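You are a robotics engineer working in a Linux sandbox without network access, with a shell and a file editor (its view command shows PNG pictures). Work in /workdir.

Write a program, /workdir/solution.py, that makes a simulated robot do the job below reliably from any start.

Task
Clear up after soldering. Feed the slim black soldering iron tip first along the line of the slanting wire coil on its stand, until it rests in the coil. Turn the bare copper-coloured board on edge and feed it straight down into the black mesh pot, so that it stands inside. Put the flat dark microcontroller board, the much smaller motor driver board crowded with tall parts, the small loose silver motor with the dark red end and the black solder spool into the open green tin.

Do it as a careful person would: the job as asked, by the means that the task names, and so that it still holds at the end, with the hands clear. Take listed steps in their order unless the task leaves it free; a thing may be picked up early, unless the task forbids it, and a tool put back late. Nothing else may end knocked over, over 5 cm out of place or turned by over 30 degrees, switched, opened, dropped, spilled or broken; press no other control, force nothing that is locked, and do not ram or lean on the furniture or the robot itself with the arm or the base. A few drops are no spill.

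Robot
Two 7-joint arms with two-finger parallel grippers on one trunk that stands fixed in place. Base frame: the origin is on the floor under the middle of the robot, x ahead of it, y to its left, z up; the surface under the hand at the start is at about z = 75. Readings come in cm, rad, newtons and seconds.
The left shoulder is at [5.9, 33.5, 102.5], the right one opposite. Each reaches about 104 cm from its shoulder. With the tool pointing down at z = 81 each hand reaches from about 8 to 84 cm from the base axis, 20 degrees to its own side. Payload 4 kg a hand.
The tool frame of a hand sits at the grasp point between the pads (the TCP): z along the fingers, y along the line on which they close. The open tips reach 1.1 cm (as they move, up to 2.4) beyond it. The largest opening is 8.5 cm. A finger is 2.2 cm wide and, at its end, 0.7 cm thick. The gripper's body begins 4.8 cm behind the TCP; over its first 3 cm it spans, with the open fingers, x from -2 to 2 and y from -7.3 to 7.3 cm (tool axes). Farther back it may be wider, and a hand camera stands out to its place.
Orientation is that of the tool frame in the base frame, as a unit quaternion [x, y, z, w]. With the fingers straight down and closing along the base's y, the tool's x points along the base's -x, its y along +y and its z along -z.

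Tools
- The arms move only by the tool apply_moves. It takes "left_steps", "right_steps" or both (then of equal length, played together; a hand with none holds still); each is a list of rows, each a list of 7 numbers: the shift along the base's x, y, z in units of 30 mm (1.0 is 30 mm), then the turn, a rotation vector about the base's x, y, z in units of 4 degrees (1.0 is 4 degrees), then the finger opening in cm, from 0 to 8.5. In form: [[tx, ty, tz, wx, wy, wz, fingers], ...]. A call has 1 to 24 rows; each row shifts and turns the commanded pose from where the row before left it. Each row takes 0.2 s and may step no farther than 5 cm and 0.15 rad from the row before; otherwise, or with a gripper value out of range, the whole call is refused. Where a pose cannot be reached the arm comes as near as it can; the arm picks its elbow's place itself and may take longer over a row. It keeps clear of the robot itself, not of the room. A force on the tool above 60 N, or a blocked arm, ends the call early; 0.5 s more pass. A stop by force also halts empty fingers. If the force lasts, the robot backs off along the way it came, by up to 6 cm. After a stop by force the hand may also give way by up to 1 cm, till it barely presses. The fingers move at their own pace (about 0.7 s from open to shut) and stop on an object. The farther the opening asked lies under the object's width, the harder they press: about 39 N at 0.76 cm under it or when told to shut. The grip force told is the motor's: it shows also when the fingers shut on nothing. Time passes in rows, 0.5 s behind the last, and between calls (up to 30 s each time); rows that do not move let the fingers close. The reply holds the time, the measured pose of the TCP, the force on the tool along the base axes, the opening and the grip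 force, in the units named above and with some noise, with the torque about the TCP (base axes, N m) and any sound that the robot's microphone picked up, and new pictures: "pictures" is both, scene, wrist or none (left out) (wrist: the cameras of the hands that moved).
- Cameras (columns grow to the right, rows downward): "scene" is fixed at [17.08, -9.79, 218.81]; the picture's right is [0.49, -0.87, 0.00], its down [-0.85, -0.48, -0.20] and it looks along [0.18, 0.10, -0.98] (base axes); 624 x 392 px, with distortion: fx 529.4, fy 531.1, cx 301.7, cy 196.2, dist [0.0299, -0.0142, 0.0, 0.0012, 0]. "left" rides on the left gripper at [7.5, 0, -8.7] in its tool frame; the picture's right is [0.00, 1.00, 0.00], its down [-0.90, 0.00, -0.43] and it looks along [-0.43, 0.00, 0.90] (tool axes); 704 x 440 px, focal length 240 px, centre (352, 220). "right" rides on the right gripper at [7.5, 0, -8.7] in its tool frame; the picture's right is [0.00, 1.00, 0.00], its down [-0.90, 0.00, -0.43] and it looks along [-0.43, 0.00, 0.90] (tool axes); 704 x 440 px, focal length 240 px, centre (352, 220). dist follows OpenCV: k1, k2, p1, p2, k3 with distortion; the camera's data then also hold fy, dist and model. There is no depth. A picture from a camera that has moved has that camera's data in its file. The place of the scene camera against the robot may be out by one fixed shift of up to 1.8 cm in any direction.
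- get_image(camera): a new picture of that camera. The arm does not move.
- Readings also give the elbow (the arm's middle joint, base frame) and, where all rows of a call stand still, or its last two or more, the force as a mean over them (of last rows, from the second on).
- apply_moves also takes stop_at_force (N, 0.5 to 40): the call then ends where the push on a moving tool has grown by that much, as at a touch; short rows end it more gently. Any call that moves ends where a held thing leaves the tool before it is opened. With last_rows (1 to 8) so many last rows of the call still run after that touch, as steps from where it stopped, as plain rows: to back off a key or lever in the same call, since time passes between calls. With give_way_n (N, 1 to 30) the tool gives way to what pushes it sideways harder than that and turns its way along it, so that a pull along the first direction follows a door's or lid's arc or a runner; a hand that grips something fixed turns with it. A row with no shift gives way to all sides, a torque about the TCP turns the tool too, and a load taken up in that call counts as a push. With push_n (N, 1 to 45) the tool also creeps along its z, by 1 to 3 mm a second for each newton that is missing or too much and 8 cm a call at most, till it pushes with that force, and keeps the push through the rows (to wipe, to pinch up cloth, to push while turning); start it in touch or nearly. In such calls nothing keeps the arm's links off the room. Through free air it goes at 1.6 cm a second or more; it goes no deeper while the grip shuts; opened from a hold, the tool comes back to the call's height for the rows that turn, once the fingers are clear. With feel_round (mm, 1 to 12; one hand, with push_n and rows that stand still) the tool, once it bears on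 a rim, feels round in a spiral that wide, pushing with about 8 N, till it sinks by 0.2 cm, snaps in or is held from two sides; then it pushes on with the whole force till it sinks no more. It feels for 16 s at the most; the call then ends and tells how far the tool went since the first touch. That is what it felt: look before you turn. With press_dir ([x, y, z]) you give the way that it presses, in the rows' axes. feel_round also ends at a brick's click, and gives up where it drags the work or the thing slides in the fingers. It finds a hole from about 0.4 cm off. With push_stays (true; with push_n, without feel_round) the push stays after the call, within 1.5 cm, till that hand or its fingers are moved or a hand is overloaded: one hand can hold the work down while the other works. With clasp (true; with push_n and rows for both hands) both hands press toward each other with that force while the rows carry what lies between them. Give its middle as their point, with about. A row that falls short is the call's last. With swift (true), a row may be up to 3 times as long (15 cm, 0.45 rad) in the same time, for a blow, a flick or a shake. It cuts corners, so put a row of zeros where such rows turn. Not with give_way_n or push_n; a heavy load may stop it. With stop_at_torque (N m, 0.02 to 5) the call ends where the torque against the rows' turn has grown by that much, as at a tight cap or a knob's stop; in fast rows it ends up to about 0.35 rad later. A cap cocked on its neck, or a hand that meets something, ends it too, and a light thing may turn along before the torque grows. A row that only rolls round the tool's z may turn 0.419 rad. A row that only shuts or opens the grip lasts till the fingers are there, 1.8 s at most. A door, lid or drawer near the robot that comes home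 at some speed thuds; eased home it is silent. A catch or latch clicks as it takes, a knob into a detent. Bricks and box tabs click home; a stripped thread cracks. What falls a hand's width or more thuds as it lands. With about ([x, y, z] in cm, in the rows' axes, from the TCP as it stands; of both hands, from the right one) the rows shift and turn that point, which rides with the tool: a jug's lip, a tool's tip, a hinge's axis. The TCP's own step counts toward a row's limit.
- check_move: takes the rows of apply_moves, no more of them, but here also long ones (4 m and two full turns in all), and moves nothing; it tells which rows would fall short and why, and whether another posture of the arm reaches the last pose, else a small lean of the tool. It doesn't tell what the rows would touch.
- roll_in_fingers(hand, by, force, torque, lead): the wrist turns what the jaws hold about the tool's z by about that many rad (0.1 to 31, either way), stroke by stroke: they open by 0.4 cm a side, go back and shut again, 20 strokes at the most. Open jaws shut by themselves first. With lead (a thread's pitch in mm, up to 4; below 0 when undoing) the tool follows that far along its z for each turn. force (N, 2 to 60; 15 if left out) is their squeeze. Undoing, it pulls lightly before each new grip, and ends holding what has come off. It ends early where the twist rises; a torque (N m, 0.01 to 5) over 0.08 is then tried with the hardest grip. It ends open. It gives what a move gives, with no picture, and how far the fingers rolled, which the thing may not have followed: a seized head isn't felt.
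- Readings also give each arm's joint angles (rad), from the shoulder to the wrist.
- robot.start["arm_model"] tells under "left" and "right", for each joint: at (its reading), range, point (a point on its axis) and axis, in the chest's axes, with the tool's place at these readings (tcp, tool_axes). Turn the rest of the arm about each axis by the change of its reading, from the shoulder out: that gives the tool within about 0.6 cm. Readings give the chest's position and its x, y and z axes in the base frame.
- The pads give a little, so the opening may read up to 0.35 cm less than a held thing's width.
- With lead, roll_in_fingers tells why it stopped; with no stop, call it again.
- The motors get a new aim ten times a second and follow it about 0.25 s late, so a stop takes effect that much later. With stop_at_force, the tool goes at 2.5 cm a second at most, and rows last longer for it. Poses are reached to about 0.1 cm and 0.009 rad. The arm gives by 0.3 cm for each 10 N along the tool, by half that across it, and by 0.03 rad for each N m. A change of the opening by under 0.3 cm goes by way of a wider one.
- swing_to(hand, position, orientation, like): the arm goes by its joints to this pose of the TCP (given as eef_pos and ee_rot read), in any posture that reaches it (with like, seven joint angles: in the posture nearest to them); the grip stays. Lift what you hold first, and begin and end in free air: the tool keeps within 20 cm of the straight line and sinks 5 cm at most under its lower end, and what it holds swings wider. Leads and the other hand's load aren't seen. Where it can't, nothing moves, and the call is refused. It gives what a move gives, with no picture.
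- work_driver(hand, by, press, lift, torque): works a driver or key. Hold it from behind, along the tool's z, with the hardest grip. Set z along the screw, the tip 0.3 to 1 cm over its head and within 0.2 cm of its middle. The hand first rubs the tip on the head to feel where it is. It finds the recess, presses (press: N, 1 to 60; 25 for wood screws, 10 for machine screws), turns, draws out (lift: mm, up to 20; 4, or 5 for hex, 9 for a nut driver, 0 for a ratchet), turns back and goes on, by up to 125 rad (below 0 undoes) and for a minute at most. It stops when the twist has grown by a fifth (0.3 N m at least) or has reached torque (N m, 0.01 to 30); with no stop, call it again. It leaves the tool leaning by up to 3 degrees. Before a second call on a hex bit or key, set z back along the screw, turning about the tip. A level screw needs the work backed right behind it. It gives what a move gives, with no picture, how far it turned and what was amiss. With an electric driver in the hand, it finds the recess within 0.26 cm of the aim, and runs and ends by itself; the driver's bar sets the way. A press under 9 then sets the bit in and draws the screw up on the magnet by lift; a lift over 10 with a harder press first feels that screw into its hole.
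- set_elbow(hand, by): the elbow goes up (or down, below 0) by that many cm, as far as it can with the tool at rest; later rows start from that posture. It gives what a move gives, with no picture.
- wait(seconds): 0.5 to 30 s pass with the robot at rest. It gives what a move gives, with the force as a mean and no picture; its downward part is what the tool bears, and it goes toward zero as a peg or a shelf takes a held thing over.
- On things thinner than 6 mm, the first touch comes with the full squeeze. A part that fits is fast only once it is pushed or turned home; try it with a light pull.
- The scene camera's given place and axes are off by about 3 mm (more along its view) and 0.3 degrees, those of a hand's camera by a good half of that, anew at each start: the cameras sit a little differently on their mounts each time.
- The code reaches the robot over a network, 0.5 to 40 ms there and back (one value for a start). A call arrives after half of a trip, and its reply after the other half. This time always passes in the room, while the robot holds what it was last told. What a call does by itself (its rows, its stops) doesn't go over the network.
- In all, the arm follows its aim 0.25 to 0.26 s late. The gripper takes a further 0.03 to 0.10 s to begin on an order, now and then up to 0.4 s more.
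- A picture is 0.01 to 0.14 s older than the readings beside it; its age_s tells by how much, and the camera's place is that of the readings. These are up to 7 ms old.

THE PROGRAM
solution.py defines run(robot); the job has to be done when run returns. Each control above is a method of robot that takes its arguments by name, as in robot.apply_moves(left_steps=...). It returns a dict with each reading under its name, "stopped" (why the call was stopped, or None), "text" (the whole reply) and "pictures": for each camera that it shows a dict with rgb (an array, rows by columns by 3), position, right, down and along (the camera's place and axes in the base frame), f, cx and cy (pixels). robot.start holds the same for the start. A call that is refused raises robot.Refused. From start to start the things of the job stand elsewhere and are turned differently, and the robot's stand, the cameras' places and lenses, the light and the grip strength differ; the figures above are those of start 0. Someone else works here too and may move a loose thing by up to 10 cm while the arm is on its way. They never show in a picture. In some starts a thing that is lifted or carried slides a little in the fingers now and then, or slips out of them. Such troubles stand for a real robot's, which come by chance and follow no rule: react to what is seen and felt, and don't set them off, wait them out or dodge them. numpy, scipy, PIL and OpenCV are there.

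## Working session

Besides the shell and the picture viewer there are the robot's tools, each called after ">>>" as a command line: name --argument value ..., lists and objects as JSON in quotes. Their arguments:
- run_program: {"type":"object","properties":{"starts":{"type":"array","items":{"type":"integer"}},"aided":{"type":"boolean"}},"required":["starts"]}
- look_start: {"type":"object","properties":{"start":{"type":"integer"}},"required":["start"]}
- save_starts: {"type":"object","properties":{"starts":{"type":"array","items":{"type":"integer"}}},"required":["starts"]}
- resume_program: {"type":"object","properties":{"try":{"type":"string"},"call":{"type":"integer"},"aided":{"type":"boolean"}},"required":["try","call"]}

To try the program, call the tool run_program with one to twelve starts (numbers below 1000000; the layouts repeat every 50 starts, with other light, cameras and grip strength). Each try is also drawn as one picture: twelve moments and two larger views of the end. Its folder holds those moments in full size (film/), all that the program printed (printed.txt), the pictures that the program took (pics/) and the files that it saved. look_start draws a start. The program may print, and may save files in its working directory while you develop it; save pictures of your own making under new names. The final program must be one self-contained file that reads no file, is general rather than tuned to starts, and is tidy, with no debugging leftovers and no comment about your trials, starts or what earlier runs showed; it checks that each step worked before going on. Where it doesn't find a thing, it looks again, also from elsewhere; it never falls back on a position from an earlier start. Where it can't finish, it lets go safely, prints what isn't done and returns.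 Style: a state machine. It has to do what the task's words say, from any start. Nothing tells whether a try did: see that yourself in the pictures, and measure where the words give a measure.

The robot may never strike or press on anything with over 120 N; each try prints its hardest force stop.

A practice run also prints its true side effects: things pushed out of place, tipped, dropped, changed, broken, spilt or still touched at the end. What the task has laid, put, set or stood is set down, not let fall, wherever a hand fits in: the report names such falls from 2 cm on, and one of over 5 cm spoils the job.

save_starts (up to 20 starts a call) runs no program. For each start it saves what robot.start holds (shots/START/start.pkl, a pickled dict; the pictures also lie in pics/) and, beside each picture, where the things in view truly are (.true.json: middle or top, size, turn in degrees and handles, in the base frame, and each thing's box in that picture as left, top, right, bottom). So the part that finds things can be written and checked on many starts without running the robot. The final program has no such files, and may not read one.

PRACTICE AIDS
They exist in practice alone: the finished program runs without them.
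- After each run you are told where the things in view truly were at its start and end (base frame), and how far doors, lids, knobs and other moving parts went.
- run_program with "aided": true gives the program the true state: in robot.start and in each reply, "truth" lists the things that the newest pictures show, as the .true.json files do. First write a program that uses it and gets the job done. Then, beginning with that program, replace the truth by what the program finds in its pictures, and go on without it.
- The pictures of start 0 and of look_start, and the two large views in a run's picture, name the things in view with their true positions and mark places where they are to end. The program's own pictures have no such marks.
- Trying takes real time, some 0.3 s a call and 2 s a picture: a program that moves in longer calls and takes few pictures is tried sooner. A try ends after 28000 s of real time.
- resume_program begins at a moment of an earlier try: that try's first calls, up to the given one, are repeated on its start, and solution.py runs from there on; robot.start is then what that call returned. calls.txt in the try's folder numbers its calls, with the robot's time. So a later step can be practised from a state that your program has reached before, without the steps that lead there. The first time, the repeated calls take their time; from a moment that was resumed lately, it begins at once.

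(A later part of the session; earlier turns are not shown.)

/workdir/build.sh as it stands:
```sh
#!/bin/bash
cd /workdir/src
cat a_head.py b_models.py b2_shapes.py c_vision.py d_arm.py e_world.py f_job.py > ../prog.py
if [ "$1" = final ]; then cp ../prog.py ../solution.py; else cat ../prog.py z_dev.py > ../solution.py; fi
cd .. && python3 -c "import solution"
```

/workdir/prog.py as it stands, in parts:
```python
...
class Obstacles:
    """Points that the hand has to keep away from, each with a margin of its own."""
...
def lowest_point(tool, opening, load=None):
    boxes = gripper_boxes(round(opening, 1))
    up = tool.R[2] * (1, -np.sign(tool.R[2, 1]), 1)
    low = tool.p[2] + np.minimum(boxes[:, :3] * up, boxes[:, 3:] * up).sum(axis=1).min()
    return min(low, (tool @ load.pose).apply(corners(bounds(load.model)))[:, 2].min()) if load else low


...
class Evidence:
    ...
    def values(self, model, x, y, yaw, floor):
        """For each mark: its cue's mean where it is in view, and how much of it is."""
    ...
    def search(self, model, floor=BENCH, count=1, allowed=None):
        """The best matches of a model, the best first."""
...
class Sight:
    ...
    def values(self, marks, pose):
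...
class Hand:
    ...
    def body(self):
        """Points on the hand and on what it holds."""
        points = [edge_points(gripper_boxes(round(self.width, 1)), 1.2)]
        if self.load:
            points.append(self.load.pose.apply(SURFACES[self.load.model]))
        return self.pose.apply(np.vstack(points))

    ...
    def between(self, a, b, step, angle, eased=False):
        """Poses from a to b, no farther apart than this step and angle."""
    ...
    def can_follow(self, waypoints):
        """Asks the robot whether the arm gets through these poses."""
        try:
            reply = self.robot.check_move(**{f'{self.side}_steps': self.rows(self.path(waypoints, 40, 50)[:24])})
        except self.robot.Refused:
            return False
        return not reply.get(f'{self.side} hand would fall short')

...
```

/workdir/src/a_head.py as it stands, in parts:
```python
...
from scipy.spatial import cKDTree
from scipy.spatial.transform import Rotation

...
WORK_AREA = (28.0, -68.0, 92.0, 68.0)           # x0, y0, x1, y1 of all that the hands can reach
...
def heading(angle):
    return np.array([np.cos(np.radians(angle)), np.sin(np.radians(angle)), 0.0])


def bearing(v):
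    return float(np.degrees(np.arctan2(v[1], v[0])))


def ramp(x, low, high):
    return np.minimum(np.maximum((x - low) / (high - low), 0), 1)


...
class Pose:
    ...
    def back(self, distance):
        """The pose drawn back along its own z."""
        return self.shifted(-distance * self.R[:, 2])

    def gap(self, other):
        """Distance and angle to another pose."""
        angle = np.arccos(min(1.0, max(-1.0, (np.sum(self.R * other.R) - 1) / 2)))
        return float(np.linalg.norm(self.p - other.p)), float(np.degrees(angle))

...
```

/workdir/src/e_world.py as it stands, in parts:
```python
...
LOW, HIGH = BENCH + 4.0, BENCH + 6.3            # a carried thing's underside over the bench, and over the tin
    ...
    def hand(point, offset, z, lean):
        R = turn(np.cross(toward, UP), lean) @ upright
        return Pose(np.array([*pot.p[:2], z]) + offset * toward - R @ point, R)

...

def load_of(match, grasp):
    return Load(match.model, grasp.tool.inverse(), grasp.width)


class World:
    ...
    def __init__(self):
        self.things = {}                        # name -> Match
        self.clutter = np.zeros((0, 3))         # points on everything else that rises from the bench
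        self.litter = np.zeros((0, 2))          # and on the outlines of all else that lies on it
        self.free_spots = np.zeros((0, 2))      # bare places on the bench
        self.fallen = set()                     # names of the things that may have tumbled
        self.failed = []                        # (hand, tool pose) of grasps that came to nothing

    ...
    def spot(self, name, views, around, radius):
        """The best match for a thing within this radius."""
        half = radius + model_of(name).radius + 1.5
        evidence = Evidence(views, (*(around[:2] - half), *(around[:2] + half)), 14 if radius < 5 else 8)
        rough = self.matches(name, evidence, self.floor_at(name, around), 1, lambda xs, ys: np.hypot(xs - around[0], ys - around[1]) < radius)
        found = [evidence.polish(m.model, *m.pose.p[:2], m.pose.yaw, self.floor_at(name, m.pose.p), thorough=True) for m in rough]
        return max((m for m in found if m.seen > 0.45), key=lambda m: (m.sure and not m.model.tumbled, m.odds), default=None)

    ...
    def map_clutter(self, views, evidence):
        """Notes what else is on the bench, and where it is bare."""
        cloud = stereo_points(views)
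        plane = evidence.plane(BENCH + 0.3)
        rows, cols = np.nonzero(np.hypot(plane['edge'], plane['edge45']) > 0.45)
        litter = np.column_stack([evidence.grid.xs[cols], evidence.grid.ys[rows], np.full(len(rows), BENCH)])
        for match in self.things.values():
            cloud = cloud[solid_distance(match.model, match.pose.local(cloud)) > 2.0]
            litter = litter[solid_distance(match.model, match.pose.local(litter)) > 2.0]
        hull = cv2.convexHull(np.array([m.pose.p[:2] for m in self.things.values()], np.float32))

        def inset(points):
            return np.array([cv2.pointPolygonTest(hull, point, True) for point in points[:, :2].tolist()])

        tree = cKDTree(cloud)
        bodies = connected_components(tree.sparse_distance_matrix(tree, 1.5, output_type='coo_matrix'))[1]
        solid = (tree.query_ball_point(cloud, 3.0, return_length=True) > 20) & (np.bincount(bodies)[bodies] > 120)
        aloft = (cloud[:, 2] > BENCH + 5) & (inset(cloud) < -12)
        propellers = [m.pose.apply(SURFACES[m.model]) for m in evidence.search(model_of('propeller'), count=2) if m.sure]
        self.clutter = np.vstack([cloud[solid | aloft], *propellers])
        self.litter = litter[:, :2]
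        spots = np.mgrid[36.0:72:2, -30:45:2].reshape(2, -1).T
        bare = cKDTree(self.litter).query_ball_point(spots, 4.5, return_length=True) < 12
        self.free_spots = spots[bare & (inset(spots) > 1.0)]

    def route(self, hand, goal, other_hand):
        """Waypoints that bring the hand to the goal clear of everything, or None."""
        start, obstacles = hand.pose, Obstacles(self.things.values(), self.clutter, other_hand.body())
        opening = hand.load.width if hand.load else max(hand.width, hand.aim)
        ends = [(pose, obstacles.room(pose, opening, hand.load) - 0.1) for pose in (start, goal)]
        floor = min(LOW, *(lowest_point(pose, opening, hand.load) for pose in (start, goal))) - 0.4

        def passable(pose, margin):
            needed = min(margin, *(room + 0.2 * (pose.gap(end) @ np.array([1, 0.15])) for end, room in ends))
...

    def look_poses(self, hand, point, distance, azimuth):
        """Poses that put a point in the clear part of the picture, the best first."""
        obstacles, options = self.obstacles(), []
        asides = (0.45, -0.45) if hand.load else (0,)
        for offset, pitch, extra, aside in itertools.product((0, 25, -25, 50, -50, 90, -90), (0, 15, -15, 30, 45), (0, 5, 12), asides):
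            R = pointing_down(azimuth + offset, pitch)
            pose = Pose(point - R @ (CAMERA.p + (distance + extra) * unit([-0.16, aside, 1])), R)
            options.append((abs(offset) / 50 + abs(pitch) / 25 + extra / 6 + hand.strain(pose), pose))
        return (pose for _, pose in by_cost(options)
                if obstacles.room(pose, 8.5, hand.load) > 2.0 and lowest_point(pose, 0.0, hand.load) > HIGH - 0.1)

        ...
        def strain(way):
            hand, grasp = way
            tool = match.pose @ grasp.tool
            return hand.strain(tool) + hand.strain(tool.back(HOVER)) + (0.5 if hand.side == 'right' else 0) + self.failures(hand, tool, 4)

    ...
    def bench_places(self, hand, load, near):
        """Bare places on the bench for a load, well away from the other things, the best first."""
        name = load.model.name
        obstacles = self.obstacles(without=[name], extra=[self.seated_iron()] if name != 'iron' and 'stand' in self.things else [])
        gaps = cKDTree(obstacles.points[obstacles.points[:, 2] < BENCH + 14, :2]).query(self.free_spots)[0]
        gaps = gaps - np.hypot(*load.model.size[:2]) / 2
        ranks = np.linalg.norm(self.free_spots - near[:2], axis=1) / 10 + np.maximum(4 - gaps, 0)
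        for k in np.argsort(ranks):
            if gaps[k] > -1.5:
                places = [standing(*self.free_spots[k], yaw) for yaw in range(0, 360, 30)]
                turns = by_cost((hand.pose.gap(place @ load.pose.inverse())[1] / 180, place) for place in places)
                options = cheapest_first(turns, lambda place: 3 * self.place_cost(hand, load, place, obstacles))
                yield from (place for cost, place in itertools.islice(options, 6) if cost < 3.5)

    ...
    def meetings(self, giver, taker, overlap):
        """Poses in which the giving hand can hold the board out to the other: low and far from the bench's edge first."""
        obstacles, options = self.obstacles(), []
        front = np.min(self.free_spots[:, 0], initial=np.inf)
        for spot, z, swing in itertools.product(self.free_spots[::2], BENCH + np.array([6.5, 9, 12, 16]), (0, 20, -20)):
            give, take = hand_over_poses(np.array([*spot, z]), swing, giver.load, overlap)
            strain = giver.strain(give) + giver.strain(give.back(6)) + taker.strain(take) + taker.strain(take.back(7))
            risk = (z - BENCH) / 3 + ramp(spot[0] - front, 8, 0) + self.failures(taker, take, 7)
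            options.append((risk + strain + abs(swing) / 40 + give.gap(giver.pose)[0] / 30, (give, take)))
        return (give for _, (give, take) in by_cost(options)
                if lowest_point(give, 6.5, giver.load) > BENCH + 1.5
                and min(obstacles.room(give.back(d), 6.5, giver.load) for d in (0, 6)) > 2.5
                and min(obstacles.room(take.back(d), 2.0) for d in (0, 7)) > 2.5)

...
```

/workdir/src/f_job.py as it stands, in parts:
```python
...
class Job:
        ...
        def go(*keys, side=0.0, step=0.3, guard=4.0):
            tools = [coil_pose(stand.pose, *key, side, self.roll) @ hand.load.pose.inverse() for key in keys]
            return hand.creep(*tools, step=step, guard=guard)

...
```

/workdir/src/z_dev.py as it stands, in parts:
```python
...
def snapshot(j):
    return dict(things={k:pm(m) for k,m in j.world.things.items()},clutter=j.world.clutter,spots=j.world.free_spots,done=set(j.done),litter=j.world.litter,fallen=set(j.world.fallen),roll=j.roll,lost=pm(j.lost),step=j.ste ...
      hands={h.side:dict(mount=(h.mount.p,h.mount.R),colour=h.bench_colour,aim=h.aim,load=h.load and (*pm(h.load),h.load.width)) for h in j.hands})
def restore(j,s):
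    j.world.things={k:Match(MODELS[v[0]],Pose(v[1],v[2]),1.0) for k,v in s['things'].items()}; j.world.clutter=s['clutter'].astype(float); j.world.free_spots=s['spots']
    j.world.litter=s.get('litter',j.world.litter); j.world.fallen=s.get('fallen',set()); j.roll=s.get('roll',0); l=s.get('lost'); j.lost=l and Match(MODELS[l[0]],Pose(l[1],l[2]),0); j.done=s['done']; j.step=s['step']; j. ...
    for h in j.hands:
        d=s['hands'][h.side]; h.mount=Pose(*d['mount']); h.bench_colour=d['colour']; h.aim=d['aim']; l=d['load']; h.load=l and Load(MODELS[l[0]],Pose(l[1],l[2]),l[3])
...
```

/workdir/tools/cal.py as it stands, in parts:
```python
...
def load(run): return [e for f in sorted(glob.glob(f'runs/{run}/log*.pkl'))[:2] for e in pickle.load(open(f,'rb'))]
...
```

```bash
cd /workdir && python3 - <<'E'
from tools.ed import *
s=open('src/e_world.py').read()
a=s.index("    def route(self, hand, goal, other_hand):"); b=s.index("    def look_poses(")
new='''    def brink(self, point):
        """How near a point is to the bench's front edge, from 0 well inside it to 1 about at it and more beyond."""
        return max(1 - (point[0] - self.front) / 9, 0)

    def hazard(self, tool, load):
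        """What each centimetre of a way counts for: a load should have neither far to fall nor the bench's edge under it."""
        if not load:
            return 1.0
        return 1 + 0.5 * max(lowest_point(tool, load.width, load) - LOW, 0) + 4 * self.brink((tool @ load.pose).p)

    def route(self, hand, goal, other_hand):
        """Waypoints that bring the hand to the goal clear of everything, or None; a best-first search."""
        start, obstacles = hand.pose, Obstacles(self.things.values(), self.clutter, other_hand.body())
        opening = hand.load.width if hand.load else max(hand.width, hand.aim)
        ends = [(pose, obstacles.room(pose, opening, hand.load) - 0.1) for pose in (start, goal)]
        floor = min(LOW, *(lowest_point(pose, opening, hand.load) for pose in (start, goal))) - 0.4

        def toll(poses):
            """What it costs on top to go through these poses; next to the ends, their own room has to do."""
            worst = 0.0
            for pose in poses:
                room = obstacles.room(pose, opening, hand.load)
                if room < 2.0 and room < min(had + 0.2 * (pose.gap(end) @ np.array([1, 0.15])) for end, had in ends):
                    worst = 60.0 if room > 0.9 else np.inf
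                if np.isinf(worst) or lowest_point(pose, opening, hand.load) < floor:
                    return np.inf
            return worst

        nodes = [start, goal, *(pose for pose in way_stations(hand, start, goal) if np.isfinite(hand.strain(pose)))]
        places, axes = np.array([pose.p for pose in nodes]), np.array([pose.R.ravel() for pose in nodes])
        hazards = np.array([self.hazard(pose, hand.load) for pose in nodes])
        efforts = (np.hypot(cdist(places, places), 10 * cdist(axes, axes)) + 1) * (hazards + hazards[:, None]) / 2
        rest = efforts[1] * (np.arange(len(nodes)) != 1)
        queue, settled, patience = [(0.0, 0.0, [0], True)], set(), 1200
        while queue and patience > 0:
            _, cost, way, judged = heapq.heappop(queue)
            last = way[-1]
            if last in settled:
                continue
            if not judged:
                patience -= 1
                if np.isinf(toll([nodes[last]])):
                    settled.add(last)
                elif np.isfinite(extra := toll(hand.between(nodes[way[-2]], nodes[last], 1.2, 5))):
                    heapq.heappush(queue, (cost + extra + rest[last], cost + extra, way, True))
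            elif last != 1:
                settled.add(last)
                for k, effort in enumerate(cost + efforts[last]):
                    heapq.heappush(queue, (effort + rest[k], effort, [*way, k], False))
            elif hand.can_follow([nodes[k] for k in way[1:]]):
                return [nodes[k] for k in way[1:]]
            else:
                patience -= 150
        return None

'''
s=s[:a]+new+s[b:]
s=s.replace('''def load_of(match, grasp):''','''def way_stations(hand, start, goal):
    """Poses by which a way between two others may go."""
    top = max(start.p[2], goal.p[2])
    places = [start.p, goal.p, *((*end.p[:2], top + rise) for end in (start, goal) for rise in (0, 1, 3, 6, 10, 15)),
              *itertools.product((42, 52), hand.sign * np.array([8, 20, 34]), (top, top + 5, top + 11))]
    if hand.load:
        across = heading(bearing(goal.p - start.p) + 90)
        shares = np.linspace(0, 1, min(int(start.gap(goal)[0] / 4), 7) + 2)
        for share, side in itertools.product(shares, (-8, -4, 0, 4, 8)):
            x, y, _ = start.p + share * (goal.p - start.p) + side * across
            places += [(x, y, z) for z in (start.p[2], top + 1, top + 5)]
    return [start.back(6), goal.back(6), *(Pose(place, R) for place in np.unique(places, axis=0) for R in (start.R, goal.R))]


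def load_of(match, grasp):''')
s=s.replace('''        self.fallen = set()  ''','''        self.front = WORK_AREA[0]               # x of the bench's front edge, as near as the things on it tell
        self.fallen = set()  ''')
s=s.replace('''        self.litter = litter[:, :2]
''','''        self.litter = litter[:, :2]
        self.front = hull[..., 0].min() - 3
''')
s=s.replace('''        front = np.min(self.free_spots[:, 0], initial=np.inf)
''','').replace("ramp(spot[0] - front, 8, 0)","2 * self.brink(spot)")
s=s.replace("ranks = np.linalg.norm(self.free_spots - near[:2], axis=1) / 10 + np.maximum(4 - gaps, 0)","ranks = np.linalg.norm(self.free_spots - near[:2], axis=1) / 10 + np.maximum(4 - gaps, 0) + 2 * self.brink(self.free_spots.T)")
s=s.replace("return max(1 - (point[0] - self.front) / 9, 0)","return np.maximum(1 - (point[0] - self.front) / 9, 0)")
open('src/e_world.py','w').write(s)
sub('a_head.py',"from scipy.spatial.transform","from scipy.spatial.distance import cdist\nfrom scipy.spatial.transform")
sub('z_dev.py',"j.world.free_spots=s['spots']\n","j.world.free_spots=s['spots']; j.world.front=s.get('front',s['things']['stand'][1][0]-21.2 if 'stand' in s['things'] else 28)\n")
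sub('z_dev.py',"spots=j.world.free_spots,","spots=j.world.free_spots,front=j.world.front,")
E
./build.sh && python3 -m tools.meet && python3 -m tools.rt
```

```text
038_start76 154 1.6s (2,-18,3.0) (11,-16,3.0) (11,-18,6.5) len 12
038_start77 158 1.8s (13,-15,2.8) (12,-10,6.5) len 7
038_start78 149 1.7s (3,-18,2.9) (10,-13,2.9) (10,-6,6.5) len 18
038_start79 172 1.5s (11,-20,2.8) (11,-20,6.5) len 4
038_start81 153 1.7s (4,-37,2.9) (9,-35,2.9) (10,-32,2.9) (10,-22,6.5) len 21
038_start81 231 1.4s (8,-30,2.9) (10,-22,6.5) len 10
038_start81 277 1.4s (7,-34,2.9) (11,-32,2.9) (10,-22,6.5) len 18
038_start83 178 1.1s (10,-30,2.7) (10,-30,6.5) len 4
038_start85 179 1.4s (6,-16,2.9) (10,-16,2.9) (10,-18,6.5) len 7
038_start85 213 1.3s (6,-20,2.8) (10,-20,2.8) (10,-22,6.5) len 8
038_start86 184 1.3s (8,-30,2.9) (13,-28,6.5) len 6
038_start88 152 1.6s (6,-24,2.8) (10,-21,2.8) (10,-22,6.5) len 8
038_start89 223 1.4s (8,-27,2.8) (9,-26,2.8) (11,-26,6.5) len 6
039_start100 170 1.7s (11,-4,3.8) (11,-4,6.5) len 3
039_start101 179 1.3s (10,-18,3.7) (11,-20,6.5) len 3
039_start102 177 2.0s (16,-25,3.9) (13,-30,6.5) len 6
039_start103 195 1.8s (18,-15,3.9) (16,-16,3.9) (12,-20,6.5) len 9
039_start103 230 1.6s (11,-19,3.7) (12,-20,6.5) len 3
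039_start103 268 1.6s (11,-21,3.8) (12,-24,6.5) len 3
039_start104 161 1.6s (14,-18,3.9) (11,-14,6.5) len 7
039_start105 150 3.8s (3,-37,3.9) (-1,-36,3.9) (-3,-27,3.9) (8,-13,3.9) (10,-6,6.5) len 42
039_start106 180 1.5s (4,-23,4.0) (9,-21,4.0) (10,-17,4.0) (10,-10,6.5) len 19
039_start107 154 1.1s (10,-18,3.8) (11,-18,6.5) len 3
039_start107 189 1.1s (13,-12,3.9) (11,-14,6.5) len 4
039_start108 154 1.7s (5,-33,3.8) (9,-32,3.8) (10,-20,6.5) len 20
039_start109 180 2.4s (9,-30,3.9) (4,-27,3.9) (4,-23,3.9) (7,-14,6.5) len 20
038_start76 209 controller left 1.9s 6@4.0 6@4.0 4@7.3 9@7.3 4@6.3
038_start76 235 spool left 2.3s 5@4.0 3@7.3 7@7.3 3@6.3
038_start76 260 driver left 2.8s 10@4.0 3@7.3 5@7.3 0@6.3
038_start76 283 motor left 2.0s 15@4.0 4@4.0 4@7.3 8@7.3 0@6.3
038_start77 216 controller left 1.3s 3@4.0 3@7.3 7@7.3 3@6.3
038_start77 241 spool left 6.5s 5@4.0 11@7.3 5@7.3 4@6.3
038_start77 268 driver left 5.1s 6@4.0 6@7.3 8@7.3 4@6.3
038_start77 296 motor left 4.3s 3@4.0 3@7.3 3@7.3 7@6.3
038_start78 203 controller left 1.1s 0@4.0 3@7.3 6@7.3 3@6.3
038_start78 226 spool left 1.9s 5@4.0 7@7.3 8@7.3 0@6.3
038_start78 278 driver left 1.8s 4@4.0 4@7.3 4@7.3 4@6.3
038_start78 301 motor left 2.4s 12@7.3 4@7.3 8@6.3
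038_start79 223 controller left 1.1s 8@4.0 4@4.0 4@7.3 8@7.3 4@6.3
038_start79 249 spool left 4.9s 13@4.0 4@7.3 9@7.3 0@6.3
038_start79 273 driver left 9.7s 14@4.0 7@7.3 7@7.3 0@6.3
038_start79 297 motor left 1.0s 9@4.0 9@4.0 0@7.3 6@7.3 6@6.3
038_start81 332 controller left 1.2s 5@4.0 7@7.3 7@7.3 5@6.3
038_start81 384 spool left 5.8s 10@4.0 3@7.3 7@7.3 3@6.3
038_start81 410 driver left 1.1s 4@4.0 11@7.3 4@6.3
038_start81 436 motor left 2.1s 18@4.0 0@7.3 8@7.3 0@6.3
038_start83 230 controller left 3.4s 14@4.0 4@7.3 11@7.3 0@6.3
038_start83 255 spool left 2.3s 7@7.3 7@7.3 0@6.3
038_start83 282 driver left 3.3s 0@4.0 4@7.3 4@7.3 11@6.3
038_start83 309 motor left 2.6s 7@4.0 3@7.3 3@7.3 7@6.3
```

```bash
cd /workdir && python3 - <<'E'
from tools.ed import *
between('e_world.py',"    def brink(self, point):","    def route(",'''    def brink(self, x, height=0.0):
        """The rough chance that a thing which slips out at this x, and this far above LOW, goes over the bench's front edge."""
        return np.exp(-np.maximum(x - self.front, 0) / (2 + 0.3 * height))

    def hazard(self, tool, load):
        """What each centimetre of a way counts for: a load should have neither far to fall nor the bench's edge under it."""
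        if not load:
            return 1.0
        height = max(lowest_point(tool, load.width, load) - LOW, 0)
        return 1 + 0.5 * height + 40 * self.brink((tool @ load.pose).p[0], height)

''')
sub('e_world.py',"2 * self.brink(spot)","15 * self.brink(spot[0], z - LOW)")
sub('e_world.py',"2 * self.brink(self.free_spots.T)","8 * self.brink(self.free_spots[:, 0])")
sub('e_world.py',"10 * cdist(axes, axes)) + 1) *","10 * cdist(axes, axes)) + 3) *")
sub('e_world.py',"rest = efforts[1] * (np.arange(len(nodes)) != 1)","rest = 1.3 * efforts[1] * (np.arange(len(nodes)) != 1)")
E
grep -n "def route" -B3 src/e_world.py | head -8; ./build.sh && python3 -m tools.meet | grep -E "_start(76|78|81|85|105|106|108|109)" && python3 -m cProfile -s tottime -m tools.rt | head -45
```

```text
188-        height = max(lowest_point(tool, load.width, load) - LOW, 0)
189-        return 1 + 0.5 * height + 40 * self.brink((tool @ load.pose).p[0], height)
190-
191:    def route(self, hand, goal, other_hand):
038_start76 154 1.6s (2,-18,3.0) (7,-18,3.0) (13,-10,6.5) len 18
038_start78 149 1.4s (3,-18,2.9) (8,-19,2.9) (14,-8,6.5) len 20
038_start81 153 1.9s (4,-37,2.9) (9,-35,2.9) (10,-22,6.5) len 20
038_start81 231 1.4s (8,-30,2.9) (10,-22,6.5) len 10
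038_start81 277 1.5s (7,-34,2.9) (10,-22,6.5) len 15
038_start85 179 1.4s (6,-16,2.9) (12,-16,6.5) len 7
038_start85 213 1.3s (6,-20,2.8) (12,-16,6.5) len 9
039_start105 150 6.6s (3,-37,3.9) (5,-33,11.2) (15,-18,11.2) (11,-17,3.9) (10,-7,3.9) (16,-6,6.5) len 52
039_start106 180 1.6s (4,-23,4.0) (10,-19,4.0) (15,-10,4.0) (14,-6,6.5) len 24
039_start108 154 1.4s (5,-33,3.8) (10,-31,3.8) (12,-14,6.5) len 25
039_start109 180 3.3s (9,-30,3.9) (5,-30,3.9) (6,-12,3.9) (11,4,6.5) len 40
038_start76 209 controller left 0.9s 11@4.0 4@7.3 9@7.3 4@6.3
038_start76 235 spool left 2.2s 5@4.0 3@7.3 10@7.3 0@6.3
038_start76 260 driver left 3.0s 10@4.0 3@7.3 5@7.3 0@6.3
038_start76 283 motor left 1.3s 15@4.0 5@4.0 7@7.3 5@7.3 4@6.3
038_start77 216 controller left 1.8s 4@4.0 7@7.3 7@7.3 5@6.3
038_start77 241 spool left 4.2s 5@4.0 11@7.3 9@7.3 0@6.3
038_start77 268 driver left 3.8s 6@4.0 6@7.3 8@7.3 4@6.3
038_start77 296 motor left 4.7s 7@7.3 7@7.3 3@6.3
038_start78 203 controller left 1.0s 8@4.0 3@7.3 10@7.3 4@6.3
038_start78 226 spool left 1.0s 11@4.0 3@7.3 8@7.3 4@6.3
038_start78 278 driver left 2.0s 7@7.3 4@7.3 4@6.3
038_start78 301 motor left 0.4s 12@7.3 12@6.3
038_start79 223 controller left 0.5s 8@4.0 7@7.3 8@7.3 4@6.3
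038_start79 249 spool left 5.0s 13@4.0 4@7.3 9@7.3 0@6.3
038_start79 273 driver left 9.1s 18@4.0 4@7.3 8@7.3 0@6.3
038_start79 297 motor left 0.9s 9@4.0 9@4.0 0@7.3 6@7.3 6@6.3
038_start81 332 controller left 0.6s 12@7.3 7@7.3 5@6.3
038_start81 384 spool left 8.6s 10@4.0 3@7.3 7@7.3 3@6.3
038_start81 410 driver left 1.0s 4@4.0 11@7.3 4@6.3
038_start81 436 motor left 1.0s 19@4.0 0@7.3 8@7.3 4@6.3
038_start83 230 controller left 2.5s 14@4.0 4@7.3 11@7.3 0@6.3
038_start83 255 spool left 2.0s 7@7.3 7@7.3 0@6.3
038_start83 282 driver left 2.8s 5@4.0 0@7.3 12@7.3 4@6.3
038_start83 309 motor left 3.1s 3@4.0 7@7.3 7@7.3 3@6.3
         10556972 function calls (10491693 primitive calls) in 63.758 seconds

   Ordered by: internal time

   ncalls  tottime  percall  cumtime  percall filename:lineno(function)
   116836   19.148    0.000   20.488    0.000 solution.py:377(box_distance)
   277306    7.142    0.000    7.142    0.000 {Rodrigues}
   116920    5.752    0.000    5.809    0.000 solution.py:88(local)
    58418    5.712    0.000   35.850    0.001 solution.py:480(room)
   422132    1.821    0.000    1.821    0.000 {method 'reduce' of 'numpy.ufunc' objects}
   159780    1.523    0.000    2.026    0.000 _shape_base_impl.py:628(column_stack)
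     6641    1.354    0.000   16.269    0.002 solution.py:1001(between)
    79293    1.348    0.000    9.251    0.000 solution.py:118(pointing_down)
    60154    1.281    0.000    4.715    0.000 solution.py:508(lowest_point)
   897972    1.223    0.000    1.223    0.000 {built-in method numpy.array}
   237934    1.122    0.000    2.090    0.000 _linalg.py:2623(norm)
   158610    1.056    0.000    1.250    0.000 solution.py:44(heading)
   247135    0.787    0.000    0.787    0.000 {built-in method builtins.abs}
   165147    0.734    0.000    6.003    0.000 solution.py:39(turn)
    60571    0.679    0.000    1.292    0.000 solution.py:368(corners)
    32912    0.668    0.000    2.414    0.000 solution.py:931(swing_and_azimuth)
```

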